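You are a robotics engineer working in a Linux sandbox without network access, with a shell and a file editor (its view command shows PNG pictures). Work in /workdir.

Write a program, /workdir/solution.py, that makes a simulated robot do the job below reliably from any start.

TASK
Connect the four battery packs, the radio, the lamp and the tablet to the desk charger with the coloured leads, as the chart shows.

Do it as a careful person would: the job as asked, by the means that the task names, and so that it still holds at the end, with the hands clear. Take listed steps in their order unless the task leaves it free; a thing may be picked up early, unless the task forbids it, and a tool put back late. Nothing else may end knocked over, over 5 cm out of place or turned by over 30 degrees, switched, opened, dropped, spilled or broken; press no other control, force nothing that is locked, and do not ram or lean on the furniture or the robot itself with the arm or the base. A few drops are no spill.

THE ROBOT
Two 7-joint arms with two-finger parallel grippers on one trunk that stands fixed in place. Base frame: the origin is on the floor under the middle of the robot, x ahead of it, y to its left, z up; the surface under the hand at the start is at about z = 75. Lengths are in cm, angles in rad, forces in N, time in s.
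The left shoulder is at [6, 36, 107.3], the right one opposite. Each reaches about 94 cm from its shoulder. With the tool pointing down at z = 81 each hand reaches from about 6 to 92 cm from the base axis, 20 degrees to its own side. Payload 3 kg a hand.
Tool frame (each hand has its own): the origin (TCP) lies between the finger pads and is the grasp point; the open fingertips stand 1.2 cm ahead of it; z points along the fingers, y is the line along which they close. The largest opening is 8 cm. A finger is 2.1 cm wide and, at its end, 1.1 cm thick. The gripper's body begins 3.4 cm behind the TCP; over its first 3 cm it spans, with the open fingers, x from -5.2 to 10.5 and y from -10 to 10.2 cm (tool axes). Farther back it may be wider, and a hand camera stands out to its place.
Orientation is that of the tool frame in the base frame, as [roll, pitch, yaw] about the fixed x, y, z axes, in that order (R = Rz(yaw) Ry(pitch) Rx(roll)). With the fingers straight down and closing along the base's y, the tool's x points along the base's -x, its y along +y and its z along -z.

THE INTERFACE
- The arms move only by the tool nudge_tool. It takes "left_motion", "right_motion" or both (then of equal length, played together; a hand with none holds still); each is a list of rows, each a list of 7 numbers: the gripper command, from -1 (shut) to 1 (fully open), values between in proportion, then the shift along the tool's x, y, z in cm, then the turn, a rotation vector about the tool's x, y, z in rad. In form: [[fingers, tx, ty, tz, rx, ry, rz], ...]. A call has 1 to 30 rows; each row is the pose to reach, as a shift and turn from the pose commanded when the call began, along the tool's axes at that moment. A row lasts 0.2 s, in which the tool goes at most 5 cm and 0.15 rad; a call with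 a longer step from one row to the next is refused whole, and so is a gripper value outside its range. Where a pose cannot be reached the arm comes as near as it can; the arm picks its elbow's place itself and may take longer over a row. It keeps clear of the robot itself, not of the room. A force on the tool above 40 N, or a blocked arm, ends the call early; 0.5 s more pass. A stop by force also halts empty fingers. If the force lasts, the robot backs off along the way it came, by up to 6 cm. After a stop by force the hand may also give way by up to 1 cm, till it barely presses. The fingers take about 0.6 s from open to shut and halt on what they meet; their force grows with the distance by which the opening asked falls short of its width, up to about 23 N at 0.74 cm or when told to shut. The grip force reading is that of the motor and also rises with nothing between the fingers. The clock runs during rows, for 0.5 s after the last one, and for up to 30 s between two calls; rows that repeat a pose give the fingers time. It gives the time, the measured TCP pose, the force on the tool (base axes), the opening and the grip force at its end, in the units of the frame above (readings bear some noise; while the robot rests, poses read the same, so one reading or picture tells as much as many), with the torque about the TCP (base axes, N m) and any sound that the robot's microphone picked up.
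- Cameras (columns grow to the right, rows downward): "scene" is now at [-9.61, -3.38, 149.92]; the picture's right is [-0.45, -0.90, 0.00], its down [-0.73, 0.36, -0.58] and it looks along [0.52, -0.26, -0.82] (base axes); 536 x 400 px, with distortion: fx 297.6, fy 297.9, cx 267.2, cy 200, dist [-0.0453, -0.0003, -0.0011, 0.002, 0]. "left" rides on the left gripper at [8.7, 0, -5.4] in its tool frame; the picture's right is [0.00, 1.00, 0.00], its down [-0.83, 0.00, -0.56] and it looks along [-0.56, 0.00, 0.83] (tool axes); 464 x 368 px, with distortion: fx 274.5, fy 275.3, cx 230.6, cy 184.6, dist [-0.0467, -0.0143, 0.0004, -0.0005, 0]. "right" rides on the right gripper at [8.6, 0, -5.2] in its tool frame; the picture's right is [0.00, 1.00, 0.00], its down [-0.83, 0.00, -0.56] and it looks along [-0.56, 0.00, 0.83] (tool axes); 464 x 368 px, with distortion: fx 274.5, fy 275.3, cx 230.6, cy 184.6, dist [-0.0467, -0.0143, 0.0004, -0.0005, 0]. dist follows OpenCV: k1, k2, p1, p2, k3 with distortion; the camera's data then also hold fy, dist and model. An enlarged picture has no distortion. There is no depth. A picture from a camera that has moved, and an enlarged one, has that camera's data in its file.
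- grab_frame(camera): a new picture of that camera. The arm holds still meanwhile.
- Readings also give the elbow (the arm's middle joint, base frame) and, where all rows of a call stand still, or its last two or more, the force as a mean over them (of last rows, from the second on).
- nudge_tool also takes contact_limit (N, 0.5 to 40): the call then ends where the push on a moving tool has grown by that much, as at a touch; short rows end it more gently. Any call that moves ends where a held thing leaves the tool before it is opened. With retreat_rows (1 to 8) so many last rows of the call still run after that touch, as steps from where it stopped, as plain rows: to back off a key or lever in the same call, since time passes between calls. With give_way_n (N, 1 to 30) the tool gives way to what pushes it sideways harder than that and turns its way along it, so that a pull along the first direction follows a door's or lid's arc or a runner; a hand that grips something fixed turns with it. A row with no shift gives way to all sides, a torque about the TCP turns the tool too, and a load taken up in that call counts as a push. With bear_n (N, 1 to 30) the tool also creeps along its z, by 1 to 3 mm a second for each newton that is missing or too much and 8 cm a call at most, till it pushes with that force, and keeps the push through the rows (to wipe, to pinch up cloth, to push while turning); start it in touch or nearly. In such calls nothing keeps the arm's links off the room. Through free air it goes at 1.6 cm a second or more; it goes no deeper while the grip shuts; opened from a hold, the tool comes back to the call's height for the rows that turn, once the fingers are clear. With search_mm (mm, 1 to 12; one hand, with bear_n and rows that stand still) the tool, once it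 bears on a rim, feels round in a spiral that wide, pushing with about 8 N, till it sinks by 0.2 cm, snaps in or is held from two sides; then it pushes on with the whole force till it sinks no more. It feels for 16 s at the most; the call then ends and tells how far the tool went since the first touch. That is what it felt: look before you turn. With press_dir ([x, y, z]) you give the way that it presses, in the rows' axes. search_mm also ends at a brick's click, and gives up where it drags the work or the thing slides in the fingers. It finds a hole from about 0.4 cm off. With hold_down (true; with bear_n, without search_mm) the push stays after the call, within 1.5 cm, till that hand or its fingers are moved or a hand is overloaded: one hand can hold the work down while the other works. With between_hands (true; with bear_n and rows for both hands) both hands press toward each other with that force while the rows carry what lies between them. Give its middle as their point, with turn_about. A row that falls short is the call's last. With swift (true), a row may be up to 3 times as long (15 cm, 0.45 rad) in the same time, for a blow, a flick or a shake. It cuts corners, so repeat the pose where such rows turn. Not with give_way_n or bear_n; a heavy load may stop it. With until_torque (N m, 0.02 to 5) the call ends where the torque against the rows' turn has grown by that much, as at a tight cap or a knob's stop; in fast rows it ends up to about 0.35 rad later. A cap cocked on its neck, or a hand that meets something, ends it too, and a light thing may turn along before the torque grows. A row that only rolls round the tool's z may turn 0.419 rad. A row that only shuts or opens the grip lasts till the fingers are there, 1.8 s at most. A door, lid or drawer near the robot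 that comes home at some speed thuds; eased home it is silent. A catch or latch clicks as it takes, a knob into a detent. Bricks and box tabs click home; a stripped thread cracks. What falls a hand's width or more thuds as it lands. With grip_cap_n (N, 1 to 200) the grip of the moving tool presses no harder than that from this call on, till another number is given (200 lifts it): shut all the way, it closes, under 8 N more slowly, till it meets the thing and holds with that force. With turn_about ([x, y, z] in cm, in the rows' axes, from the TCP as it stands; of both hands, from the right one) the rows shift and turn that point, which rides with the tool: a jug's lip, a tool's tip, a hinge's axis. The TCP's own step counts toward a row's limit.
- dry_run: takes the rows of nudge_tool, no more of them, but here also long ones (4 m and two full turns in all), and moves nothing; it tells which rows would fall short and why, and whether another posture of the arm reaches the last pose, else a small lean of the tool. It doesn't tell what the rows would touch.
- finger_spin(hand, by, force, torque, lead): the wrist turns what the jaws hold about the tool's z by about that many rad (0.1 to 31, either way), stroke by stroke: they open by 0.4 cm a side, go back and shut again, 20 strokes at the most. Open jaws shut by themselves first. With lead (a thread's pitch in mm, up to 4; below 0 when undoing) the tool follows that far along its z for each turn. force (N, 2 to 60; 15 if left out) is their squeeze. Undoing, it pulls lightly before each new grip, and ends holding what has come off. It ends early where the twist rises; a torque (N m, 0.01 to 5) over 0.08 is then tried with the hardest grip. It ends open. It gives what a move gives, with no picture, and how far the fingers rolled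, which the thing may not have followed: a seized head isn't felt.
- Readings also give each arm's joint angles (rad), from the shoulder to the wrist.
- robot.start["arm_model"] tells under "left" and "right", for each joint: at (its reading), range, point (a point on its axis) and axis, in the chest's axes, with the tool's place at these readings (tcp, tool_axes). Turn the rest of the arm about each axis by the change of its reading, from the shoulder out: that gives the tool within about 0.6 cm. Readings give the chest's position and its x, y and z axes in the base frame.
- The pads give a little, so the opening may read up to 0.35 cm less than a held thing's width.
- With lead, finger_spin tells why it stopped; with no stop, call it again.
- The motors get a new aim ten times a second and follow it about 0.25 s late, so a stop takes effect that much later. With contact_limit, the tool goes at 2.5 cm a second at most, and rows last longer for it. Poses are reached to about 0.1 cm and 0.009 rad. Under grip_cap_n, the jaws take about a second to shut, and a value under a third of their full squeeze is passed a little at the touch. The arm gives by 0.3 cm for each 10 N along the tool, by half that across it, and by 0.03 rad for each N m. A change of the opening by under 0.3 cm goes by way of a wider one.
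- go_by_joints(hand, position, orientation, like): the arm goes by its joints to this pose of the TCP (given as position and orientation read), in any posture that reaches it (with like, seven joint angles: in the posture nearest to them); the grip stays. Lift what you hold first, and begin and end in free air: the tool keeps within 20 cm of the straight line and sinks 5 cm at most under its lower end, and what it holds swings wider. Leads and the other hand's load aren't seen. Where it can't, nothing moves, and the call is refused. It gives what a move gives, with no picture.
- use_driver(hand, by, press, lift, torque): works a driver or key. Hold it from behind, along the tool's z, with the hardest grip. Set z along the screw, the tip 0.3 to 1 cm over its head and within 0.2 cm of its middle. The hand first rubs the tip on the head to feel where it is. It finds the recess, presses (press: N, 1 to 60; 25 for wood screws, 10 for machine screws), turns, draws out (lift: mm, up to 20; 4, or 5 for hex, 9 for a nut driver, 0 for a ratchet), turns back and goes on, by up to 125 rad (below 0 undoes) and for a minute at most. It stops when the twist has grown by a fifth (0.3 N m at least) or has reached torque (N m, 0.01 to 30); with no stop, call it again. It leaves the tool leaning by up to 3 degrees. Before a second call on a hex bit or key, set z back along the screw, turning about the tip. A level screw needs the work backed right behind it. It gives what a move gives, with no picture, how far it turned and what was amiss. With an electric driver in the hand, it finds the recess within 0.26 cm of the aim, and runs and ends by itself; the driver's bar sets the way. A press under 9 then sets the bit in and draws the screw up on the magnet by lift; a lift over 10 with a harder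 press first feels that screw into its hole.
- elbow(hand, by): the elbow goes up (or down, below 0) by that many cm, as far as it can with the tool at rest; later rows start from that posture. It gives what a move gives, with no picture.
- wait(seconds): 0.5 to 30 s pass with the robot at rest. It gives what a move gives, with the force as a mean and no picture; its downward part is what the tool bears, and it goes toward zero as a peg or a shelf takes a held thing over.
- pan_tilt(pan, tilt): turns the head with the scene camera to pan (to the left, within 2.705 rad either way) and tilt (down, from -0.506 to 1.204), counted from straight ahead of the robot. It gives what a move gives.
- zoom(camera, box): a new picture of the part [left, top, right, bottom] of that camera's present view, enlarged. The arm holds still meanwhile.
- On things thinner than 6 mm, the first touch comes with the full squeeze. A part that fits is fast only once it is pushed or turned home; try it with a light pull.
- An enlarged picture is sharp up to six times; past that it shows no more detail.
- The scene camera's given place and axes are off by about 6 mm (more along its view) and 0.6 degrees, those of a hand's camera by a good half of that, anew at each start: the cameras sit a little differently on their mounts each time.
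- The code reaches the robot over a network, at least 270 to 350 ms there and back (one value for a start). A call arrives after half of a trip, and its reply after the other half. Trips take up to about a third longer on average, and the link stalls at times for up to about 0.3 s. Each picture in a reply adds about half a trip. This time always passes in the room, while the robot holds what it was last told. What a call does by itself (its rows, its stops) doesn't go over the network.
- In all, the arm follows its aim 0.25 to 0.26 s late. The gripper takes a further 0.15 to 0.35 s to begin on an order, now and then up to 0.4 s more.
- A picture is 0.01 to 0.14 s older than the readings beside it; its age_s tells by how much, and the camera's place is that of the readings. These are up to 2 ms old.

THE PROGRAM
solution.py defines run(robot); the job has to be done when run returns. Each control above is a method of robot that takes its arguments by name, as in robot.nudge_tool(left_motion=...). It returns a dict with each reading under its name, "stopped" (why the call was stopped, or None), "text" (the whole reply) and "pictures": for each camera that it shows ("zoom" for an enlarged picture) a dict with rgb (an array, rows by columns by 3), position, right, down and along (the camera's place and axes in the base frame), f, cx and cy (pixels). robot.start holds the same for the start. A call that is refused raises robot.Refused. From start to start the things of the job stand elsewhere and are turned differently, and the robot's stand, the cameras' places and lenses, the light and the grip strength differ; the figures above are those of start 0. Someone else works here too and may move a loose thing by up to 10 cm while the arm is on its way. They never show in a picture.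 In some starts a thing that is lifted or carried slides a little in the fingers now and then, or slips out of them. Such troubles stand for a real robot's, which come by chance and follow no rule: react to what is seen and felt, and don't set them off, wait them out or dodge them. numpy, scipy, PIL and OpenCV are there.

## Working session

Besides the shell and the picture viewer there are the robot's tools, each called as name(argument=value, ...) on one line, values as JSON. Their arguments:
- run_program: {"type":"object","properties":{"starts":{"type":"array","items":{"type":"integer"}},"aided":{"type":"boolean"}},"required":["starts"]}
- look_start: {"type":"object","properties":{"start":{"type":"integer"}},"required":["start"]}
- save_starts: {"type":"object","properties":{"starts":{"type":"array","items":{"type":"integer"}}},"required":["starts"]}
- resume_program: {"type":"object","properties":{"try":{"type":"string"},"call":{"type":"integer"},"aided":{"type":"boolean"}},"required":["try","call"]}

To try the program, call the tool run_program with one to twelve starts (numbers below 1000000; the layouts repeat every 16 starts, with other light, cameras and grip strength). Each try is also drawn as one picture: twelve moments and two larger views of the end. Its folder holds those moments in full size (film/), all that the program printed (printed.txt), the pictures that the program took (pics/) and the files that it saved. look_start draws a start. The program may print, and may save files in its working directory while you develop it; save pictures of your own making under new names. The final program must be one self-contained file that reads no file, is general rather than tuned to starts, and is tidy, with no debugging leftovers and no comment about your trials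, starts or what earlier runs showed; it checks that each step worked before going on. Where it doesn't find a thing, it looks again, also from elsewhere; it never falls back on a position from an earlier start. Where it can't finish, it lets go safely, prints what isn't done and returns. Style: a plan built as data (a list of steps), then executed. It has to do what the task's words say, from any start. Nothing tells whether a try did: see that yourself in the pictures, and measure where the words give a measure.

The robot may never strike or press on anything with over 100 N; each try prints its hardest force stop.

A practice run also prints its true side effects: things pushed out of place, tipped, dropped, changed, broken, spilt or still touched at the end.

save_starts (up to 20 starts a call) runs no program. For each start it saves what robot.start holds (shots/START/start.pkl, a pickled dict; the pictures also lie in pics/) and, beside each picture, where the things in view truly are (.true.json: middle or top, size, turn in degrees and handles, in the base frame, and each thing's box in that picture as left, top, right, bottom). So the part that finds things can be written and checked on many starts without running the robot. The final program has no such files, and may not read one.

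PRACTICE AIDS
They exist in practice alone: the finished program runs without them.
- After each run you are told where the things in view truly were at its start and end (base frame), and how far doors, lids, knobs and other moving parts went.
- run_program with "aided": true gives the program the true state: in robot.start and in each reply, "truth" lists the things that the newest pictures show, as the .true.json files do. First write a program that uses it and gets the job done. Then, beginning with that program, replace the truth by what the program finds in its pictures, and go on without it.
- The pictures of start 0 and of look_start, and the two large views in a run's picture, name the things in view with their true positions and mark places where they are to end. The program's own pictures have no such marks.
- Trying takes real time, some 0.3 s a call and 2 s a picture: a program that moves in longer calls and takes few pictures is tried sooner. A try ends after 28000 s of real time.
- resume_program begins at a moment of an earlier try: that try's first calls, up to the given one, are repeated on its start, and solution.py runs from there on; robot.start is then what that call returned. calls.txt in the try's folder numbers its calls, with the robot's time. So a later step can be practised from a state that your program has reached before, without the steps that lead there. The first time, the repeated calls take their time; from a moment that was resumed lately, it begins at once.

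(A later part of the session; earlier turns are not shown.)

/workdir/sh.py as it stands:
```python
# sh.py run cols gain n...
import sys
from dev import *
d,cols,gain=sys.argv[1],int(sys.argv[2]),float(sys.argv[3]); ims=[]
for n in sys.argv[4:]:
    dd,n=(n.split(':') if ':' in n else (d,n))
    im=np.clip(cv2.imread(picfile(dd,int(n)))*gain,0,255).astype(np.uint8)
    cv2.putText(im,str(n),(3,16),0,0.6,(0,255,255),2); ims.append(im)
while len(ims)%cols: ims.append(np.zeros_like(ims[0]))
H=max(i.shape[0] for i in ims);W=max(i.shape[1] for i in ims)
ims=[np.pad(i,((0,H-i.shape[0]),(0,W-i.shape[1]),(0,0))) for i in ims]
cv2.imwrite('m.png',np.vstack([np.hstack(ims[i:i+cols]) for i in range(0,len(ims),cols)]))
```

run_program(starts=[2,3,6])

```text
start 2: the program ran to its end; ended at 454 s after 178 calls; force stops 0; side effects: none; picture: runs/036_start2/film.png
truly, at the start (base frame, cm): yellow charging lead middle [48.9, 5.9, 75.2]; yellow barrel plug middle [60.7, 9.4, 75.5], turned -85.0 degrees; yellow barrel plug middle [61.1, 4.6, 75.5], turned -85.0 degrees; black charging lead middle [56.6, 0.9, 75.2]; black barrel plug middle [69.1, 2.8, 75.5], turned -106.0 degrees; black barrel plug middle [67.8, -1.9, 75.5], turned -106.0 degrees; red charging lead middle [57.1, -18.4, 75.2]; red barrel plug middle [66.8, -10.9, 75.5], turned -64.0 degrees; red barrel plug middle [69.0, -15.2, 75.5], turned -64.0 degrees; blue charging lead middle [56.5, -33.5, 75.6]; blue barrel plug middle [66.7, -26.7, 75.5], turned -72.0 degrees; blue barrel plug middle [68.2, -31.3, 75.5], turned -72.0 degrees; green charging lead middle [50.0, -29.6, 75.2]; green flat plug middle [61.7, -33.3, 75.4], turned -118.0 degrees; green small plug middle [59.3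, -37.4, 75.4], turned -118.0 degrees; orange charging lead middle [45.2, -42.3, 75.2]
truly, at the end (base frame, cm): yellow charging lead middle [48.9, 5.9, 75.2]; yellow barrel plug middle [60.7, 9.4, 75.5], turned -85.0 degrees; yellow barrel plug middle [61.1, 4.6, 75.5], turned -85.0 degrees; black charging lead middle [56.6, 0.9, 75.2]; black barrel plug middle [69.1, 2.8, 75.5], turned -106.0 degrees; black barrel plug middle [67.8, -1.9, 75.5], turned -106.0 degrees; red charging lead middle [57.1, -18.4, 75.2]; red barrel plug middle [66.8, -10.9, 75.5], turned -64.0 degrees; red barrel plug middle [69.0, -15.2, 75.5], turned -64.0 degrees; blue charging lead middle [56.5, -33.4, 75.6]; blue barrel plug middle [66.7, -26.7, 75.5], turned -76.0 degrees; blue barrel plug middle [68.2, -31.3, 75.5], turned -72.0 degrees; green charging lead middle [50.7, -28.5, 75.2]; green flat plug middle [61.8, -33.2, 75.4], turned -126.0 degrees; green small plug middle [59.3, -37.4, 75.4], turned -119.0 degrees; orange charging lead middle [45.2, -41.9, 75.2]
['port B', 'radio'] {}

start 3: the program ran to its end; ended at 501 s after 218 calls; force stops 0; side effects: none; picture: runs/036_start3/film.png
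truly, at the start (base frame, cm): yellow charging lead middle [44.7, 19.8, 75.4]; yellow barrel plug middle [56.9, 20.3, 75.5], turned -96.0 degrees; yellow barrel plug middle [56.4, 15.7, 75.5], turned -105.0 degrees; black charging lead middle [44.4, 14.1, 75.2]; black barrel plug middle [55.2, 8.5, 75.5], turned -122.0 degrees; black barrel plug middle [52.4, 4.6, 75.5], turned -126.0 degrees; red charging lead middle [40.2, 0.7, 75.2]; red barrel plug middle [52.5, -0.3, 75.5], turned -106.0 degrees; red barrel plug middle [51.2, -4.9, 75.5], turned -106.0 degrees; blue charging lead middle [45.3, -9.3, 75.2]; blue barrel plug middle [57.6, -10.0, 75.5], turned -105.0 degrees; blue barrel plug middle [56.4, -14.7, 75.5], turned -105.0 degrees; green charging lead middle [36.0, -24.9, 75.3]; green flat plug middle [46.5, -19.0, 75.4], turned -68.0 degrees; green small plug middle [48.2, -23.4, 75.4], turned -72.0 degrees; orange charging lead middle [37.5, -30.3, 75.2]
truly, at the end (base frame, cm): yellow charging lead middle [44.7, 19.8, 75.4]; yellow barrel plug middle [56.9, 20.3, 75.5], turned -96.0 degrees; yellow barrel plug middle [56.4, 15.7, 75.5], turned -105.0 degrees; black charging lead middle [44.4, 14.1, 75.2]; black barrel plug middle [55.2, 8.5, 75.5], turned -122.0 degrees; black barrel plug middle [52.4, 4.6, 75.5], turned -126.0 degrees; red charging lead middle [40.2, 0.7, 75.2]; red barrel plug middle [52.5, -0.3, 75.5], turned -106.0 degrees; red barrel plug middle [51.2, -4.9, 75.5], turned -106.0 degrees; blue charging lead middle [45.4, -9.0, 75.2]; blue barrel plug middle [57.6, -10.0, 75.5], turned -105.0 degrees; blue barrel plug middle [56.4, -14.7, 75.5], turned -105.0 degrees; green charging lead middle [35.9, -24.9, 75.3]; green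 flat plug middle [46.5, -19.0, 75.4], turned -69.0 degrees; green small plug middle [48.2, -23.4, 75.4], turned -73.0 degrees; orange charging lead middle [37.6, -29.9, 75.2]
failed its plug wasn't found
['port B'] {'port B': purple flat [ 61.31 -14.97  78.66] ypr [ 0.06  0.   -0.  ] m0.86}

start 6: the program ran to its end; ended at 569 s after 230 calls; force stops 0; side effects: none; picture: runs/036_start6/film.png
truly, at the start (base frame, cm): yellow charging lead middle [36.6, 10.0, 75.2]; yellow barrel plug middle [48.9, 8.7, 75.5], turned -108.0 degrees; yellow barrel plug middle [47.4, 4.1, 75.5], turned -108.0 degrees; black charging lead middle [46.7, -5.4, 75.2]; black barrel plug middle [58.8, -2.9, 75.5], turned -90.0 degrees; black barrel plug middle [58.9, -7.7, 75.5], turned -90.0 degrees; red charging lead middle [42.4, -13.7, 75.2]; red barrel plug middle [54.6, -13.0, 75.5], turned -98.0 degrees; red barrel plug middle [54.0, -17.7, 75.5], turned -98.0 degrees; blue charging lead middle [44.2, -31.3, 75.3]; blue barrel plug middle [55.6, -27.1, 75.5], turned -81.0 degrees; blue barrel plug middle [56.4, -31.9, 75.5], turned -81.0 degrees; green charging lead middle [35.3, -27.2, 75.2]; green flat plug middle [47.3, -24.3, 75.4], turned -87.0 degrees; green small plug middle [47.4, -29.1, 75.4], turned -87.0 degrees; orange charging lead middle [43.8, -42.3, 75.2]
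truly, at the end (base frame, cm): yellow charging lead middle [36.6, 10.0, 75.2]; yellow barrel plug middle [48.9, 8.7, 75.5], turned -108.0 degrees; yellow barrel plug middle [47.4, 4.1, 75.5], turned -108.0 degrees; black charging lead middle [46.7, -5.4, 75.2]; black barrel plug middle [58.8, -2.9, 75.5], turned -90.0 degrees; black barrel plug middle [58.9, -7.7, 75.5], turned -90.0 degrees; red charging lead middle [42.4, -13.7, 75.2]; red barrel plug middle [54.6, -13.0, 75.5], turned -98.0 degrees; red barrel plug middle [54.0, -17.7, 75.5], turned -98.0 degrees; blue charging lead middle [41.1, -29.7, 75.3]; blue barrel plug middle [54.5, -26.9, 75.5], turned -87.0 degrees; blue barrel plug middle [51.3, -31.4, 75.5], turned -75.0 degrees; green charging lead middle [35.4, -28.1, 75.2]; green flat plug middle [47.2, -24.3, 75.4], turned -83.0 degrees; green small plug middle [47.5, -29.2, 75.4], turned -86.0 degrees; orange charging lead middle [43.8, -42.0, 75.2]
failed the plug stands on its side
['port B'] {}
```

```bash
cd /workdir && for s in 2 3 6; do echo "=== $s"; awk '/released/{f=1} f' runs/036_start$s/log.txt | grep -v "^ *mv\|swing\|^ *\[" | grep -i "STEP\|TROUBLE\|haul\|found\|DONE\|pic\|drag\|UNTW\|TOPP\|OUT\|stop" | cut -c1-190 | head -70; done
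```

```text
=== 2
STEP deliver radio purple misses 0
    PIC 23 look
  found {}
    PIC 24 look
    PIC 25 look
    PIC 26 look
  found {}
    PIC 27 look
    PIC 28 look
    PIC 29 look
    PIC 30 look
    PIC 31 look
    PIC 32 look
    PIC 33 look
    PIC 34 look
  found {}
TROUBLE its plug wasn't found
    PIC 35 look
    haul 22 [ 48.33 -26.45  76.35] -> [ 63.5  -38.16  75.05]
    352s drag [ 63.58 -38.11  79.02] [0.2 0.  0. ] err [ 0.08  0.05 -0.03] F [0.2, 0.2, -0.3] w 0.25 q [0.9, 0.9, -0.9, 2.0, 1.0, 0.8, -0.9]  
    354s drag [ 63.53 -38.12  77.97] [0.2 0.  0. ] err [ 0.03  0.04 -0.08] F [-0.3, -0.8, 0.5] w 0.25 q [0.9, 0.9, -0.9, 2.0, 1.0, 0.8, -0.9]  
    355s drag [ 63.54 -38.13  77.27] [0.2 0.  0. ] err [0.04 0.03 0.02] F [0.1, -0.5, 0.1] w 0.25 q [0.8, 0.9, -0.9, 2.0, 1.0, 0.8, -0.9]  
STEP deliver radio purple misses 1
    PIC 36 look
  found {}
    PIC 37 look
    PIC 38 look
    PIC 39 look
  found {'radio': purple small [ 45.07 -31.02  75.5 ] ypr [ 2.28 -0.01  0.04] m0.93}
    PIC 40 look
  found {'radio': purple small [ 45.14 -30.96  75.5 ] ypr [ 2.28 -0.   -0.03] m0.95}
    PIC 41 look
    406s pick [ 46.19 -32.42  78.43] [ 2.12 -0.    0.47] err [-0.09 -0.02 -0.07] F [0.5, 0.9, 0.2] w 1.15 q [0.8, 0.5, -0.8, 2.4, 1.0, 0.9, -2.9]  
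    PIC 42 look
    434s push_in [ 69.41 -36.69  79.69] [0.   0.   0.49] err [-1.09  0.05  0.01] F [-0.5, 1.0, 0.1] w 1.15 q [0.9, 1.0, -0.9, 2.0, 1.8, 0.5, -1.2] stopped in row 14 (right hand): the force o
DONE radio
    PIC 43 look
    PIC 44 look
=== 3
STEP deliver radio purple misses 0
    PIC 23 look
  found {}
    PIC 24 look
    PIC 25 look
    PIC 26 look
  found {'radio': purple small [ 55.48 -15.03  75.52] ypr [-3.14 -0.01 -0.  ] m0.73}
    PIC 27 look
  found {'radio': purple small [ 55.48 -14.71  75.51] ypr [ 3.08 -0.01 -0.06] m0.73}
TROUBLE the plug lies out of the hand's reach
    PIC 28 look
    drag 0.0 8 [ 48.38 -15.01  76.39] -> [ 36.48 -15.03  75.09] 0.01 2.1
    328s drag [ 48.09 -14.93  77.69] [-0.23 -0.    0.  ] err [11.61  0.1   0.1 ] F [1.9, 0.5, 0.0] w 0.27 q [1.6, 0.8, -1.0, 2.4, 1.3, 0.7, -0.1] stopped in row 2 (right hand): the force on 
    330s drag [ 48.12 -14.97  76.95] [-0.23 -0.    0.  ] err [ 0.03 -0.04  0.06] F [0.5, 0.2, 0.3] w 0.27 q [1.6, 0.9, -1.0, 2.3, 1.3, 0.7, -0.1]  
STEP deliver radio purple misses 1
    PIC 29 look
  found {'radio': purple small [ 55.13 -14.74  75.52] ypr [ 3.06 -0.01 -0.03] m0.67}
TROUBLE the plug lies out of the hand's reach
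    PIC 30 look
    drag 0.0 9 [ 47.23 -14.65  76.39] -> [ 36.48 -15.03  75.09] 0.01 2.0
    359s drag [ 46.92 -14.73  77.58] [-0.17 -0.01 -0.  ] err [10.44  0.3  -0.01] F [0.3, 0.1, -0.6] w 0.24 q [1.6, 0.8, -1.0, 2.4, 1.3, 0.7, -0.2] stopped in row 3 (right hand): the force on
    361s drag [ 46.97 -14.71  76.77] [-0.17 -0.01 -0.  ] err [ 0.05  0.02 -0.01] F [0.1, -0.6, -0.2] w 0.24 q [1.6, 0.8, -1.0, 2.4, 1.3, 0.7, -0.2]  
STEP deliver radio purple misses 2
    PIC 31 look
  found {'radio': purple small [ 55.   -14.6   75.52] ypr [ 3.04 -0.01 -0.05] m0.69}
TROUBLE the plug lies out of the hand's reach
    PIC 32 look
    drag 0.0 11 [ 44.95 -14.28  76.39] -> [ 34.48 -15.03  75.09] 0.01 2.2
    390s drag [ 44.48 -14.2   77.6 ] [-0.07  0.   -0.  ] err [10.    0.83  0.01] F [2.2, 0.4, -0.4] w 0.27 q [1.7, 0.7, -1.0, 2.4, 1.2, 0.6, -0.3] stopped in row 3 (right hand): the force on
    392s drag [ 44.48 -14.21  76.78] [-0.07 -0.   -0.  ] err [ 0.   -0.01 -0.02] F [3.3, -0.1, -0.1] w 0.27 q [1.7, 0.8, -1.0, 2.4, 1.3, 0.6, -0.3]  
STEP deliver radio purple misses 3
    PIC 33 look
  found {'radio': purple small [ 54.69 -14.47  75.51] ypr [ 3.04 -0.01 -0.08] m0.68}
TROUBLE the plug lies out of the hand's reach
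    PIC 34 look
    drag 0.0 12 [ 44.08 -14.13  76.39] -> [ 42.48 -23.03  75.09] 0.56 2.8
    422s drag [ 43.84 -16.24  77.6 ] [ 0.12  0.   -0.  ] err [1.36 6.79 0.01] F [1.2, -0.9, 0.0] w 0.21 q [1.7, 0.7, -1.0, 2.5, 1.2, 0.6, -0.5] stopped in row 5 (right hand): the force on th
    424s drag [ 43.83 -16.2   76.79] [ 0.12  0.   -0.  ] err [-0.01  0.04 -0.01] F [2.3, -0.1, -0.5] w 0.21 q [1.6, 0.7, -0.9, 2.5, 1.3, 0.6, -0.5]  
STEP deliver radio purple misses 4
    PIC 35 look
  found {}
    PIC 36 look
    PIC 37 look
    PIC 38 look
  found {}
    PIC 39 look
    PIC 40 look
    PIC 41 look
    PIC 42 look
    PIC 43 look
    PIC 44 look
    PIC 45 look
    PIC 46 look
  found {'radio': purple small [ 54.32 -14.56  75.52] ypr [ 3.14 -0.01 -0.04] m0.67}
    PIC 47 look
  found {}
TROUBLE its plug wasn't found
    PIC 48 look
=== 6
STEP deliver radio purple misses 0
    PIC 22 look
  found {}
    PIC 23 look
    PIC 24 look
    PIC 25 look
  found {}
    PIC 26 look
    PIC 27 look
    PIC 28 look
    PIC 29 look
    PIC 30 look
    PIC 31 look
    PIC 32 look
    PIC 33 look
  found {}
TROUBLE its plug wasn't found
    PIC 34 look
    haul 22 [ 38.3  -26.73  76.57] -> [ 53.44 -37.08  75.01]
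    287s settle [ 38.3  -26.78  76.75] [-0.1 -0.   0.3] err [ 0.   -0.05  0.25] F [-0.6, 1.0, 2.9] w 0.97 q [1.9, 0.9, -1.1, 2.8, 2.1, 0.6, -0.9] stopped in row 4 (right hand): the force on 
    302s drag [ 53.48 -37.08  78.05] [-0.1   0.01  0.3 ] err [ 0.04 -0.    0.04] F [-0.2, -0.8, 0.2] w 0.25 q [1.3, 1.0, -1.1, 2.4, 1.8, 0.7, -1.1]  
    303s drag [ 53.47 -37.06  78.06] [-0.1   0.01  0.3 ] err [0.03 0.02 0.05] F [0.4, 0.3, -1.0] w 0.25 q [1.3, 1.0, -1.1, 2.4, 1.8, 0.7, -1.1]  
    305s drag [ 53.45 -37.09  77.3 ] [-0.1   0.01  0.3 ] err [ 0.01 -0.01  0.09] F [0.2, 0.1, 0.4] w 0.25 q [1.3, 1.0, -1.1, 2.4, 1.9, 0.7, -1.1]  
STEP deliver radio purple misses 1
    PIC 35 look
  found {}
    PIC 36 look
    PIC 37 look
    PIC 38 look
  found {'radio': purple small [ 36.62 -26.93  75.42] ypr [ 1.76 -0.01  0.08] m0.81}
    PIC 39 look
  found {'radio': purple small [ 36.93 -26.81  75.43] ypr [ 1.72 -0.01 -0.1 ] m0.89}
    PIC 40 look
UNTWIST
    365s reach [ 35.73 -28.84  83.01] [ 0.  -0.  -0.1] err [ 0.   -0.03 -0.  ] F [1.5, 0.3, -1.0] w 0.85 q [2.1, 0.8, -1.5, 2.8, 1.3, 0.9, -0.6] stopped in row 24 (right hand): the force on 
    370s lower [ 35.79 -28.78  77.25] [ 0.  -0.  -0.1] err [0.06 0.06 0.84] F [0.5, 0.8, 0.8] w 0.85 q [1.8, 0.8, -1.2, 2.8, 1.5, 0.8, -0.7] stopped in row 21 (right hand): the force on the 
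TROUBLE the plug stands on its side
STEP deliver radio purple misses 2
    PIC 41 look
  found {'radio': purple small [ 36.92 -27.67  75.4 ] ypr [ 0.96 -0.01 -0.08] m0.80}
    PIC 42 look
TOPPLE
    400s topple [ 35.68 -29.48  76.79] [ 0.95 -0.01 -0.  ] err [0.07 0.01 0.03] F [0.5, 0.4, -0.1] w 2.3 q [2.0, 1.1, -1.2, 2.8, 1.7, 1.0, -1.8]  
    403s topple [ 33.81 -28.07  77.08] [ 0.94 -0.01 -0.  ] err [0.11 0.05 0.02] F [0.0, -0.2, 0.0] w 2.3 q [2.1, 1.1, -1.2, 2.9, 1.7, 1.0, -1.7]  
TROUBLE the plug stands on its side
STEP deliver radio purple misses 3
    PIC 43 look
  found {'radio': purple small [ 35.18 -26.41  75.4 ] ypr [ 1.25 -0.01 -0.08] m0.79}
    PIC 44 look
UNTWIST
    439s unwind [ 35.24 -28.75  87.22] [1.56 0.33 0.47] err [ 1.06 -0.56 -5.79] F [0.1, -0.7, -0.7] w 0.78 q [1.4, -0.7, -1.2, 3.0, 1.6, -0.2, -3.2] stopped in row 5 (right hand): the arm wa
    448s lower [ 35.24 -28.75  77.19] [1.56 0.33 0.47] err [0.  0.  0.1] F [0.6, -0.4, 1.1] w 0.78 q [1.3, 0.3, -1.0, 2.9, 2.2, 0.7, -3.4] stopped in row 5 (right hand): the force on the too
TROUBLE the plug stands on its side
STEP deliver radio purple misses 4
    458s unwind [ 35.45 -29.09  87.84] [1.56 0.33 0.45] err [ 0.21 -0.34 -5.17] F [-0.1, 0.8, -0.2] w 2.19 q [1.4, -0.7, -1.2, 2.9, 1.8, -0.2, -3.4] stopped in row 4 (right hand): the arm wa
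    PIC 45 look
  found {'radio': purple small [ 35.84 -26.51  75.39] ypr [ 1.29 -0.   -0.07] m0.76}
    PIC 46 look
UNTWIST
TROUBLE the plug stands on its side
STEP deliver radio purple misses 5
    PIC 47 look
  found {'radio': purple small [ 42.41 -13.39  75.38] ypr [ 0.16 -0.02 -0.11] m0.74}
    PIC 48 look
TOPPLE
    553s topple [ 40.62 -13.56  76.79] [0.15 0.08 0.35] err [0.06 0.   0.03] F [-0.8, 0.0, 0.4] w 2.29 q [-1.0, -1.1, 2.1, 2.6, 1.9, 0.6, -0.6]  ['hardest press of base, trunk or arm so far:
    556s topple [ 41.02 -15.85  77.51] [0.15 0.08 0.35] err [ 0.11  0.02 -0.02] F [-0.3, 0.5, 0.3] w 2.29 q [-1.0, -1.1, 2.1, 2.6, 1.9, 0.6, -0.7]  ['hardest press of base, trunk or arm so f
TROUBLE the plug stands on its side
    PIC 49 look
```

```bash
cd /workdir && grep -n "hardest press" runs/036_start6/log.txt | head -2 | cut -c1-500; grep -n -B8 -A6 "439s unwind" runs/036_start6/log.txt | cut -c1-420; grep -l "hardest press" runs/03[1-4]_start*/log.txt; cat src/05_arm.py
```

```text
348:    439s unwind [ 35.24 -28.75  87.22] [1.56 0.33 0.47] err [ 1.06 -0.56 -5.79] F [0.1, -0.7, -0.7] w 0.78 q [1.4, -0.7, -1.2, 3.0, 1.6, -0.2, -3.2] stopped in row 5 (right hand): the arm was blocked (forearm on something outside); the commanded pose is now t ['the right forearm leant on something, up to 154 N', 'hardest press of base, trunk or arm so far: 52 N']
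349:    446s lower [ 35.25 -28.75  78.33] [1.56 0.33 0.47] err [0.01 0.   0.05] F [-0.1, 0.4, -0.7] w 0.78 q [1.3, 0.3, -1.0, 2.9, 2.1, 0.7, -3.4]  ['hardest press of base, trunk or arm so far: 52 N']
340-    touch off [-0.04 -0.01  0.02]
341-    429s close_on [ 34.23 -28.23  77.25] [1.57 0.28 0.48] err [ 0.05 -0.04 -0.  ] F [0.3, 0.6, -0.3] w 1.88 q [1.6, 0.5, -1.2, 2.9, 2.1, 0.9, -3.2]  
342-    431s close_on [ 34.22 -28.23  77.25] [1.57 0.28 0.48] err [ 0.04 -0.04  0.03] F [-0.2, 1.0, 1.2] w 1.57 q [1.6, 0.5, -1.2, 2.9, 2.1, 0.9, -3.2]  
343-    433s close_on [ 34.21 -28.24  77.21] [1.57 0.28 0.48] err [ 0.03 -0.05 -0.01] F [1.1, 0.1, -0.2] w 0.78 q [1.6, 0.5, -1.2, 2.9, 2.1, 0.9, -3.2]  
344-UNTWIST
345-    435s turn_over [ 34.16 -28.26  78.98] [1.57 0.28 0.48] err [-0.02 -0.07 -0.04] F [-0.6, 0.3, -0.2] w 0.78 q [1.7, 0.4, -1.3, 3.0, 2.1, 0.8, -3.2]  
346-    swing 0 -0.01 [ 34.18 -28.19  83.01]
347-UNWIND
348:    439s unwind [ 35.24 -28.75  87.22] [1.56 0.33 0.47] err [ 1.06 -0.56 -5.79] F [0.1, -0.7, -0.7] w 0.78 q [1.4, -0.7, -1.2, 3.0, 1.6, -0.2, -3.2] stopped in row 5 (right hand): the arm was blocked (forearm on something outside); the commanded pose is now t ['the right forearm leant on something, up to 154 N', 'hardest press of base, trunk or arm so far: 52 N']
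349-    446s lower [ 35.25 -28.75  78.33] [1.56 0.33 0.47] err [0.01 0.   0.05] F [-0.1, 0.4, -0.7] w 0.78 q [1.3, 0.3, -1.0, 2.9, 2.1, 0.7, -3.4]  ['hardest press of base, trunk or arm so far: 52 N']
350-    448s lower [ 35.24 -28.75  77.19] [1.56 0.33 0.47] err [0.  0.  0.1] F [0.6, -0.4, 1.1] w 0.78 q [1.3, 0.3, -1.0, 2.9, 2.2, 0.7, -3.4] stopped in row 5 (right hand): the force on the tool changed by as much as was asked; the commanded pose now l ['hardest press of base, trunk or arm so far: 52 N']
351-    450s let_go [ 35.24 -28.75  77.19] [1.56 0.33 0.47] err [0. 0. 0.] F [0.1, 0.0, 0.3] w 2.19 q [1.3, 0.3, -1.0, 2.9, 2.2, 0.7, -3.4]  ['hardest press of base, trunk or arm so far: 52 N']
352-    452s let_go [ 35.24 -28.71  79.38] [1.56 0.33 0.47] err [ 0.    0.04 -0.01] F [-0.6, -0.1, -0.1] w 2.19 q [1.3, 0.2, -1.0, 2.9, 2.1, 0.6, -3.4]  ['hardest press of base, trunk or arm so far: 52 N']
353-TROUBLE the plug stands on its side
354-STEP deliver radio purple misses 4
# ---------------------------------------------------------------- arm

JOINT_MARGINS = np.array([0.6, 0.5, 0.6, 0.2, 0.45, 0.35, 0.45])
EASY_POSTURE, WRIST = np.array([0.8, 0.3, -0.8, 2.3, 0.4, 0.8, -0.3]), 5
SWING_STEP, SWING_STEPS = 0.15, 24


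class Arm:
    """Foresees the arm's postures, many at once; like the robot, it moves the joints as little as it can."""

    def __init__(self, start, side):
        model, chest = start["arm_model"][side], np.array(start["chest axes"], float)
        self.zero, self.ends = np.array(model["at"], float), np.array(model["range"], float)
        self.points = np.array([*model["point"], model["tcp"]], float) @ chest + start["chest position"]
        self.axes, self.tool = np.array(model["axis"], float) @ chest, (np.array(model["tool_axes"], float) @ chest).T
        self.ends[WRIST, 0] = 0.0  # the hand would flip over if the wrist passed through straight
        self.wall = -np.inf

    def frames(self, postures):
        """The joints' points and axes, and the tool's position and rotation."""
        point, rotation = np.tile(self.points[0], (len(postures), 1)), np.tile(np.eye(3), (len(postures), 1, 1))
        points, axes = [], []
        for link, axis, angle in zip(np.diff(self.points, axis=0), self.axes, (postures - self.zero).T[..., None, None]):
            points.append(point)
            axes.append(rotation @ axis)
            cross = np.cross(np.eye(3), axis)
            rotation = rotation @ (np.eye(3) + np.sin(angle) * cross + (1 - np.cos(angle)) * cross @ cross)
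            point = point + rotation @ link
        return np.stack(points, 1), np.stack(axes, 1), point, rotation @ self.tool

    def toward(self, postures, position, rotation, drift=0.0):
        """One step of the joints toward a pose; `drift` is followed as far as it leaves the tool at rest."""
        points, axes, tool, tool_axes = self.frames(postures)
        rates = np.concatenate([np.cross(axes, tool[:, None] - points) / 30, axes], -1)
        error = np.c_[(position - tool) / 30, np.cross(tool_axes, rotation, axis=-2).sum(-1) / 2]
        error -= ((drift + np.zeros_like(postures))[:, None] @ rates)[:, 0]
        step = rates @ np.linalg.solve(rates.transpose(0, 2, 1) @ rates + 1e-5 * np.eye(6), error[..., None])
        return postures + drift + np.clip(step[..., 0], -0.5, 0.5)

    def track(self, postures, poses):
        """The postures along the poses."""
        way = []
        for pose in poses:
            postures = self.toward(self.toward(postures, *pose), *pose)
            way.append(postures)
        return np.array(way)

    def slack(self, postures):
        """1 or more for a posture well clear of the wall, the trunk and the joints' ends, 0 where it meets one."""
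        flat = postures.reshape(-1, 7)
        points, axes = self.frames(flat)[:2]
        wrist = points[:, 5] + np.multiply.outer((-1, 7), axes[:, 5])
        return np.min([(points[:, 3, 1] - 6 * np.abs(axes[:, 3, 1]) - 7 - self.wall) / 6,
                       (wrist[..., 1].min(0) - 7 - self.wall) / 3,
                       (np.linalg.norm((wrist - points[:, 0])[..., :2], axis=-1).min(0) - 21) / 5,
                       (np.minimum(flat - self.ends[:, 0], self.ends[:, 1] - flat) / JOINT_MARGINS).min(1)],
                      0).reshape(postures.shape[:-1])

    def swings(self, posture):
        """The postures with the same pose of the tool, in a row with this one in its middle."""
        points, axes, tool, tool_axes = self.frames(posture[None])
        free = np.linalg.svd(np.c_[np.cross(axes[0], tool - points[0]), axes[0]])[0][:, -1]
        rows, drift = [np.array([posture, posture])], np.array([-free, free])
        for _ in range(SWING_STEPS):
            drift = SWING_STEP * drift / np.linalg.norm(drift, axis=1, keepdims=True)
            rows.append(self.toward(self.toward(rows[-1], tool, tool_axes, drift), tool, tool_axes))
            drift = rows[-1] - rows[-2]
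        rows = np.array(rows)
        return np.r_[rows[:0:-1, 0], rows[:, 1]]

    def best_swing(self, posture, poses):
        """The postures by which to swing the elbow before going through the poses, and the least slack on the way."""
        slack = self.slack(self.track(posture[None], poses)).min()
        if slack > 1:
            return [], slack
        row = self.swings(posture)
        there = self.slack(row)
        there = np.where(there >= min(0.5, there[SWING_STEPS] - 0.05), np.inf, there - 0.5)
        there = np.r_[np.minimum.accumulate(there[SWING_STEPS::-1])[:0:-1], np.minimum.accumulate(there[SWING_STEPS:])]
        slack = np.minimum(there, ndimage.minimum_filter(self.slack(self.track(row, poses)).min(0), 3))
        steps = np.arange(len(row)) - SWING_STEPS
        best = np.argmax(np.minimum(slack, 1.3) - 0.012 * np.abs(steps) + 0.1 * (steps == 0))
        count = int(np.ceil(abs(steps[best]) / 3))
        return row[np.linspace(SWING_STEPS, best, count + 1)[1:].round().astype(int)], slack[best]

    def easy_posture(self, pose, near):
        """A posture with slack for this pose, not farther than need be from another one."""
        start = [part[0] for part in self.frames(EASY_POSTURE[None])[2:]]
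        row = self.swings(self.track(EASY_POSTURE[None], poses_along(start, [pose], 3.0))[-1, 0])
        return row[np.argmax(np.minimum(self.slack(row), 1) - 0.1 * np.linalg.norm(row - near, axis=1))]
```

```bash
cd /workdir && python sh.py 036_start3 3 1.3 26 27 036_start6:38 036_start6:40 036_start6:47 036_start6:48 >/dev/null; cat src/30_plugs.py
```

```text
# ---------------------------------------------------------------- plugs

# length, width and height of the body, length of the metal tip
PLUG_SIZES = {"round": (2.4, 1.1, 1.1, 0.9), "flat": (2.3, 1.6, 0.9, 0.95), "small": (2.3, 1.3, 0.9, 0.7),
              "cable": (2.8, 0.4, 0.4, 0.0)}
BOOT_LENGTH, CABLE_RADIUS, BODY_ROUNDING = 0.95, 0.2, 0.2
MAP_STEP = 0.1

# how much deeper than it is a plug seems to sit in its socket, as the face hides or adds to its outline
SEEMS_DEEPER = {"round": 0.12, "flat": -0.02, "small": -0.02}

# how far a plug's pose may be off before a picture: along, aside, up, roll, pitch, yaw
LYING = np.array([1.0, 1.0, 0.1, 0.06, 0.05, 0.5])
LEANING = np.array([1.0, 1.0, 0.5, 0.4, 0.2, 0.5])
HELD = np.array([0.25, 0.04, 0.4, 0.02, 0.2, 0.02])
SEATED = np.array([0.6, 0.3, 0.05, 0.03, 0.03, 0.3])


class Plug:
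    """A plug's pose: `front` is the middle of its body's front, the first of its `axes` points along the tip.

    `spin` turns the body of a round plug about its tip, which makes no difference to the socket. Of a fitted
    plug, `overlap` tells how well it agrees with what the pictures show; `match` also counts how much they show.
    """

    def __init__(self, colour, kind, front, axes, spin=0.0):
        self.colour, self.kind, self.front, self.axes, self.spin = colour, kind, front, axes, spin
        self.overlap = self.match = 0.0
        self.length, self.width, self.height, self.tip = PLUG_SIZES[kind]
        self.yaw, self.roll = np.arctan2(axes[1, 0], axes[0, 0]), -np.arctan2(axes[2, 1], axes[2, 2])
        self.pitch, self.tilted = np.arcsin(axes[2, 0]), kind != "round" and abs(self.roll) > 0.2
        self.middle = self.point(-self.length / 2)
    def __repr__(self):  #DBG
        return f"{self.colour} {self.kind} {self.front} ypr {Rotation.from_matrix(self.axes).as_euler('ZYX')} m{self.match:.2f}"  #DBG

    def point(self, along):
        return self.front + along * self.axes[:, 0]

    def at(self, front, axes):
        return Plug(self.colour, self.kind, front, axes, self.spin)

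    def moved(self, by):
        return self.at(self.front + self.axes @ by[:3], self.axes @ Rotation.from_rotvec(by[3:]).as_matrix())

    def seen_from(self, position, rotation):
        """The plug in the frame of a hand with this pose."""
        return self.at((self.front - position) @ rotation, rotation.T @ self.axes)

    def carried_by(self, position, rotation):
        """A held plug in the base frame, for this pose of the hand."""
        return self.at(position + rotation @ self.front, rotation @ self.axes)

    def hand_pose(self, front, axes):
        """The pose of the hand that puts a held plug there."""
        rotation = axes @ self.axes.T
        return front - rotation @ self.front, rotation

    def corners(self, margin=0.0):
        half = np.array([self.length, self.width, self.height]) / 2 + margin
        return self.middle + grid(*np.outer(half, [-1, 1])).reshape(-1, 3) @ (self.axes @ turning(0, self.spin)).T

    def parts(self):
        """Body, boot and the cable's beginning, each as the points of a convex core and a radius around it."""
        ring = np.roll(heading(np.arange(8) * np.pi / 4), 1, -1) @ self.axes.T
        rear, end = self.point(-self.length), self.point(-self.length - BOOT_LENGTH)
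        return [(self.corners(-BODY_ROUNDING), BODY_ROUNDING), (np.r_[rear + 0.38 * ring, end + 0.26 * ring], 0.0),
                (np.array([end, end - self.axes[:, 0]]), CABLE_RADIUS)]


def level(yaw=0.0, pitch=0.0, roll=0.0):
    """The axes of a plug that was level and pointed ahead, after the hand has turned it by these angles."""
    return attitude(yaw, pitch, roll) @ attitude().T


def hull_distance(points, corners):
    """Signed distance of plane points from the convex hull of `corners`."""
    start = corners[cv2.convexHull(corners.astype(np.float32), returnPoints=False)[:, 0]]
    ex, ey = (np.roll(start, -1, 0) - start).T[..., None]
    dx, dy = points[:, 0] - start[:, :1], points[:, 1] - start[:, 1:]
    along = np.clip((dx * ex + dy * ey) / (ex * ex + ey * ey + 1e-9), 0, 1)
    distance = np.sqrt(((dx - along * ex) ** 2 + (dy - along * ey) ** 2).min(0))
    side = dx * ey - dy * ex
    return np.where((side < 0).all(0) | (side > 0).all(0), -distance, distance)


class Outline:
    """What a picture shows within `reach` of a plug, on a plane through it that faces the camera."""

    STEP = 0.06

    def __init__(self, view, plug, reach):
        self.eye, self.centre = view.position, plug.middle
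        self.sight = (self.centre - self.eye) / np.linalg.norm(self.centre - self.eye)
        across = np.cross(view.axes[:, 1], self.sight)
        across /= np.linalg.norm(across)
        self.plane = np.array([across, np.cross(self.sight, across)])
        solid = np.concatenate([self.flatten(core)[0] for core, _ in plug.parts()[:2]])
        spans = [np.arange(low - reach - 0.2, high + reach + 0.2, self.STEP) for low, high in zip(solid.min(0), solid.max(0))]
        flat = np.stack(np.meshgrid(*spans, indexing="ij"), -1)
        own, seen = view.sample(self.centre + flat @ self.plane, view.masks[plug.colour])
        hidden = view.sample(self.centre + flat @ self.plane, view.covered(plug.colour))[0]
        if plug.colour == "black":
            own = ndimage.grey_closing(own, 7)
        self.points, usable = flat.reshape(-1, 2), (seen & (hidden < 0.3)).ravel()
        distance = self.distance(plug, 2)
        self.visible = usable[distance < 0].mean()
        cable, scale = self.flatten(np.array([plug.point(-plug.length - BOOT_LENGTH - more) for more in (0.4, 2.5)]))
        usable &= (distance < reach) & ((hull_distance(self.points, cable) > 0.45 * scale) | (distance < -0.1))
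        self.points, self.own = self.points[usable], own.ravel()[usable]

    def flatten(self, points):
        rays = points - self.eye
        scale = (self.centre - self.eye) @ self.sight / (rays @ self.sight)
        return rays @ self.plane.T * scale[:, None], scale.mean()

    def distance(self, plug, count=3):
        flat = [(*self.flatten(core), radius) for core, radius in plug.parts()[:count]]
        return np.min([hull_distance(self.points, core) - radius * scale for core, scale, radius in flat], 0)


def fit_plug(prior, views, spread):
    """The pose that matches the plug's outline in the pictures best; `spread` is how far `prior` may be off."""
    by = np.zeros(6)
    for reach, softness in ((0.7, 0.16), (0.45, 0.09), (0.3, 0.06)):
        plug = prior.moved(by)
        outlines = [Outline(view, plug, reach) for view in views]
        if min(len(outline.own) for outline in outlines) < 80:
            return plug
        own = np.concatenate([outline.own for outline in outlines])
        distance, *nudged = [np.concatenate([outline.distance(pose) for outline in outlines])
                             for pose in [plug] + [prior.moved(by + nudge) for nudge in 0.02 * np.eye(6)]]
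        slope, weight, change = (np.array(nudged) - distance).T / 0.02, 6 * softness, np.zeros(6)
        for _ in range(6):
            edge = np.tanh((distance + slope @ change) / softness)
            jacobian = slope * (0.5 * (edge * edge - 1) / softness)[:, None]
            change -= np.linalg.solve(weight * jacobian.T @ jacobian + np.diag(spread ** -2.0),
                                      weight * jacobian.T @ (0.5 - 0.5 * edge - own) + (by + change) / spread ** 2)
            change = np.clip(change, -reach, reach)
        by += change
    plug = prior.moved(by)
    overlaps = [np.array([0.5 - 0.5 * np.tanh(outline.distance(plug) / softness), outline.own]) for outline in outlines]
    plug.overlap = min(pair.min(0).sum() / (pair.max(0).sum() + 1e-6) for pair in overlaps)
    plug.match = plug.overlap * min(1, 0.4 + max(outline.visible for outline in outlines))
    return plug


def fit_seated(home, view):
    """The plug that belongs at `home` as a picture shows it, straight or askew; None if it isn't seen in its socket."""
    guesses = [home.at(home.front - abs(yaw) * heading(yaw), level(yaw)) for yaw in (0.0, 0.35, -0.35)]
    seen = max((fit_plug(guess, [view], SEATED) for guess in guesses), key=lambda plug: plug.overlap)
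    log("CHECK", seen, f"iou {seen.overlap:.2f}", seen.front - home.front)  #DBG
    return seen if seen.overlap > 0.72 and np.linalg.norm(seen.point(0.4) - home.point(0.3)) < 0.55 else None


def misfit(seen, home):
    """How far a plug is from sitting straight and fully in its socket; up to 1 is as good as can be seen."""
    return max(abs(seen.yaw) / 0.08, (home.middle[0] + SEEMS_DEEPER[home.kind] - seen.middle[0]) / 0.15)


def plug_filters(yaw):
    """Averaging kernels for the two halves of a plug's body, its boot, and the places that it leaves free."""
    span = np.arange(-26, 27) * MAP_STEP
    x, y = np.meshgrid(span, span, indexing="ij")
    along, aside = x * np.cos(yaw) + y * np.sin(yaw), np.abs(y * np.cos(yaw) - x * np.sin(yaw))
    zones = ((0, 1.0, 0, 0.46), (-1.0, 0, 0, 0.46), (-2.5, -1.4, 0, 0.2), (1.6, 2.3, 0, 0.46), (-2.4, -1.7, 0.55, 0.9))
    masks = [(along > a) & (along <= b) & (aside >= c) & (aside < d) for a, b, c, d in zones]
    return [(mask / mask.sum()).astype(np.float32).ravel() for mask in masks]


PLUG_YAWS = np.arange(-18, 18) * np.pi / 18
PLUG_FILTERS = np.array([plug_filters(yaw) for yaw in PLUG_YAWS]).transpose(1, 2, 0)


def spot_plugs(view, colour, kinds, table):
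    """What may be plugs of that colour on `table` (a grid MAP_STEP apart), each as {kind: its fit as that kind}."""
    own, seen = view.sample(table + 0.6 * UP, view.masks[colour])
    if colour == "black":
        own = ndimage.grey_closing(own, 4)
    own = np.pad(own * seen, 26)
    filled = np.maximum(own, 0.5 * np.pad(view.sample(table + 0.6 * UP, view.covered(colour))[0] * seen, 26))
    solid = ndimage.uniform_filter(own, 9)[26:-26:2, 26:-26:2]
    spots = 2 * np.argwhere(solid > 0.45)[np.argsort(-solid[solid > 0.45])[:1200]]
    if not len(spots):
        return []
    own, filled = (np.array([image[i:i + 53, j:j + 53].ravel() for i, j in spots]) for image in (own, filled))
    front, rear, boot, ahead, beside = PLUG_FILTERS
    score = np.minimum(filled @ front, filled @ rear) + 0.4 * filled @ boot - 0.6 * own @ ahead - 0.5 * own @ beside
    found, tried = [], []
    for n in np.argsort(-score.max(1)):
        middle, yaw = table[tuple(spots[n])], PLUG_YAWS[score[n].argmax()]
        if score[n].max() < 0.7 or len(tried) == 4:
            break
        if all(np.linalg.norm(middle - other) > 1.1 for other in tried):
            tried.append(middle)
            guesses = [Plug(colour, kind, middle + heading(yaw) * 1.15 + UP * PLUG_SIZES[kind][2] / 2, level(yaw))
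                       for kind in set(kinds)]
            found.append({guess.kind: fit_plug(guess, [view], LYING) for guess in guesses})
            log("      cand", round(float(score[n].max()), 2), list(found[-1].values()))  #DBG
    neighbours = [max(fits.values(), key=lambda plug: plug.match) for fits in found]
    return [{kind: fit_beside(plug, neighbours, view) for kind, plug in fits.items()} for fits in found]


def fit_beside(plug, neighbours, view):
    """The plug fitted anew, if it matches better once a plug that may lie against it is left out of the picture."""
    near = [other for other in neighbours if plug.match < 0.8 and other.match > 0.55
            and plug.width < np.linalg.norm(other.middle - plug.middle) < plug.length + 0.5]
    return max([plug] + [fit_plug(plug, [view.without(other)], LYING) for other in near], key=lambda plug: plug.match)


def best_plugs(spotted, kinds):
    """Of the spotted ones, the different plugs that match the kinds best; one for each kind, or None."""
    def worth(plugs):
        real = [plug for plug in plugs if plug]
        if any(np.linalg.norm(a.middle - b.middle) < 1.0 for a, b in itertools.combinations(real, 2)):
            return -1
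        return sum(plug.match - 0.66 for plug in real)

    return max(itertools.product(*([None] + [fits[kind] for fits in spotted] for kind in kinds)), key=worth)
```

View /workdir/m.png

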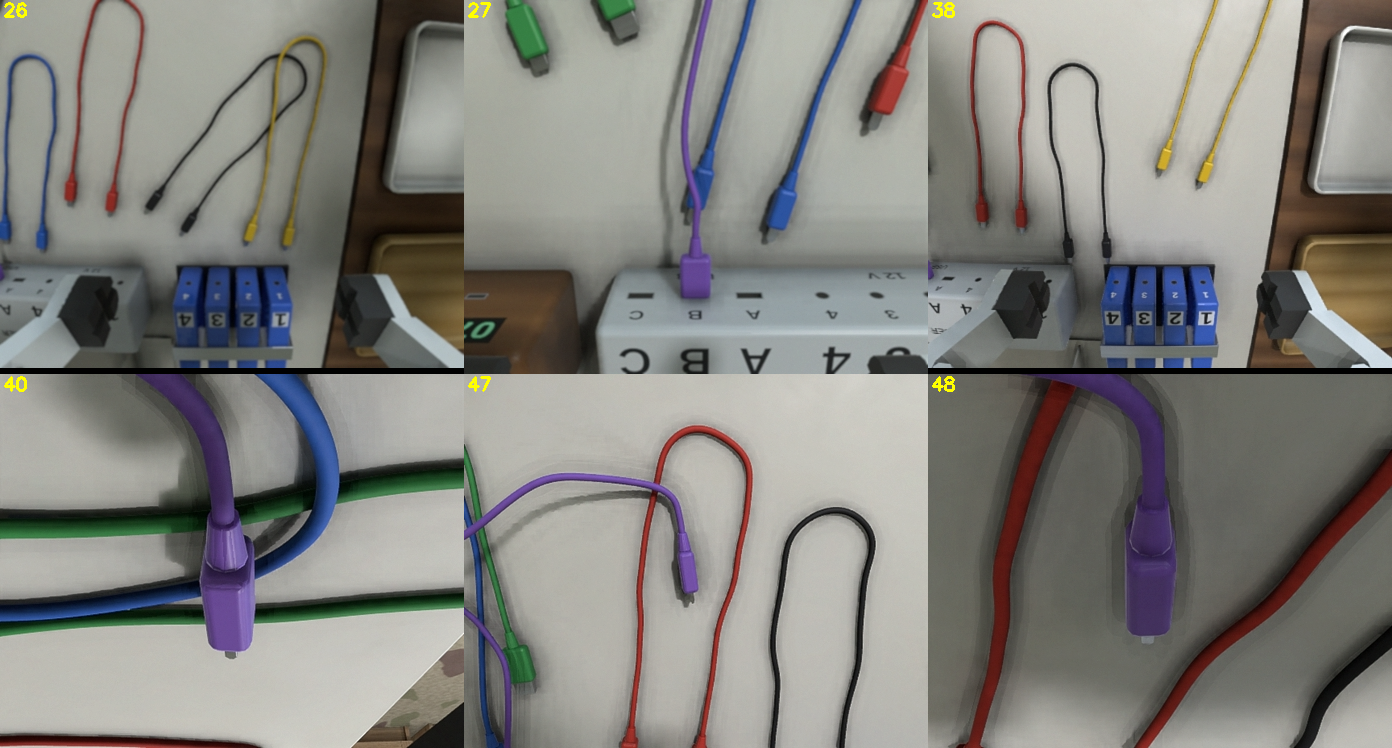

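```bash
cd /workdir && grep -c "^UNWIND" runs/0[23]*_start*/log.txt | grep -v ":0"; echo; grep -A2 "^UNWIND" runs/02[5-9]*_start*/log.txt runs/03*_start*/log.txt | grep " unwind\|go_by" | cut -c1-220; echo; grep -l "leant on" runs/*/log.txt; python - <<'EOF'
import pickle
s=pickle.load(open('/workdir/shots/0/start.pkl','rb'))
print(s['arm_model']['right']['range'])
EOF
```

```text
runs/025_start129/log.txt:1
runs/027_start140/log.txt:1
runs/028_start177/log.txt:1
runs/032_start220/log.txt:1
runs/033_start236/log.txt:1
runs/036_start6/log.txt:3

runs/025_start129/log.txt-    956s unwind [34.03 -9.62 92.85] [ 0.73 -0.    0.35] err [ 0.03  0.07 -0.1 ] F [-0.2, 0.2, -0.2] w 1.01 q [0.5, -0.3, 0.4, 3.0, 0.5, 0.1, -0.3]  
runs/025_start129/log.txt-    959s unwind [41.45 -9.72 92.97] [ 0.    0.   -0.11] err [ 7.45 -0.03  0.02] F [-1.3, -1.0, -0.4] w 1.01 q [0.2, -0.1, 0.4, 2.5, 0.1, 0.8, 0.5]  
runs/027_start140/log.txt-    146s unwind [ 35.83 -42.54  92.93] [-0.   0.   0.2] err [ 0.02  0.09 -0.06] F [0.4, 1.0, 0.0] w 2.08 q [2.0, 1.2, -1.9, 3.0, 1.3, 1.1, -1.1]  
runs/027_start140/log.txt-    151s unwind [ 41.53 -42.64  93.01] [ 0.  -0.  -0.1] err [ 5.72 -0.01  0.02] F [0.0, -0.2, 0.5] w 2.08 q [0.6, -0.4, -0.8, 2.7, -0.4, 0.8, 0.1]  
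runs/028_start177/log.txt-    1164s unwind [ 34.02 -32.49  92.98] [ 0.82  0.   -0.  ] err [ 0.02 -0.01  0.03] F [-1.1, -0.1, -1.1] w 2.28 q [-0.8, -1.2, 1.2, 3.0, 1.1, 1.2, -1.5]  
runs/028_start177/log.txt-    1166s unwind [ 41.43 -32.44  92.97] [-0.  -0.  -0.1] err [7.43 0.04 0.02] F [-0.3, 0.4, 0.6] w 2.28 q [-1.1, -0.9, 1.3, 2.7, 1.0, 1.2, -0.6]  
runs/032_start220/log.txt-    164s unwind [ 35.86 -42.65  93.03] [-0.    0.01  0.2 ] err [ 0.03 -0.11 -0.01] F [1.2, 0.3, 0.0] w 2.08 q [-1.0, -0.9, 1.0, 3.0, 1.1, 0.8, -1.0]  
runs/032_start220/log.txt-    165s unwind [ 41.49 -42.56  93.04] [-0.   0.  -0.1] err [ 5.66 -0.02 -0.  ] F [-0.2, 0.5, 0.8] w 2.08 q [-1.3, -0.7, 1.2, 2.7, 0.8, 1.0, -0.8]  
runs/033_start236/log.txt-    167s unwind [ 35.66 -42.55  93.02] [-0.    0.    0.19] err [-0.12  0.08 -0.04] F [-0.2, 0.5, 1.7] w 2.1 q [-0.9, -0.9, 1.0, 3.0, 1.1, 0.8, -1.0]  
runs/033_start236/log.txt-    168s unwind [ 41.5  -42.61  93.11] [-0.   0.  -0.1] err [5.72 0.02 0.05] F [0.5, 0.0, -1.1] w 2.1 q [-1.3, -0.7, 1.2, 2.7, 0.8, 1.0, -0.8]  
runs/036_start6/log.txt-    215s unwind [ 33.88 -13.11  93.05] [ 1.5 -0.  -0. ] err [-0.12 -0.13  0.04] F [-0.8, 0.0, 0.7] w 2.99 q [2.7, 0.8, -1.9, 2.8, 0.9, 1.0, -1.5]  
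runs/036_start6/log.txt-    217s unwind [ 46.48 -12.98  93.01] [ 0.  -0.  -0.1] err [12.48  0.   -0.  ] F [0.5, 0.6, -0.1] w 2.99 q [2.0, 0.9, -1.6, 2.3, 1.0, 1.2, -0.2]  
runs/036_start6/log.txt-    439s unwind [ 35.24 -28.75  87.22] [1.56 0.33 0.47] err [ 1.06 -0.56 -5.79] F [0.1, -0.7, -0.7] w 0.78 q [1.4, -0.7, -1.2, 3.0, 1.6, -0.2, -3.2] stopped in row 5 (right hand): the arm was bloc
runs/036_start6/log.txt-    458s unwind [ 35.45 -29.09  87.84] [1.56 0.33 0.45] err [ 0.21 -0.34 -5.17] F [-0.1, 0.8, -0.2] w 2.19 q [1.4, -0.7, -1.2, 2.9, 1.8, -0.2, -3.4] stopped in row 4 (right hand): the arm was bloc
runs/036_start6/log.txt-    464s unwind [ 46.44 -28.76  93.04] [ 0.  -0.  -0.1] err [10.99  0.33  5.2 ] F [0.0, -0.1, -0.4] w 2.19 q [0.7, -0.2, -0.5, 2.6, -0.1, 0.8, 0.2]  ['hardest press of base, trunk or arm so far: 6

runs/010_start3/log.txt
runs/012_start112/log.txt
runs/018_start7/log.txt
runs/021_start1/log.txt
runs/021_start10/log.txt
runs/021_start13/log.txt
runs/021_start3/log.txt
runs/021_start7/log.txt
runs/036_start6/log.txt
[[-2.86234, 2.86234], [-1.72788, 1.72788], [-2.86234, 2.86234], [0.10472, 3.03687], [-2.86234, 2.86234], [-0.57596, 3.12414], [-3.64774, 2.07694]]
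```

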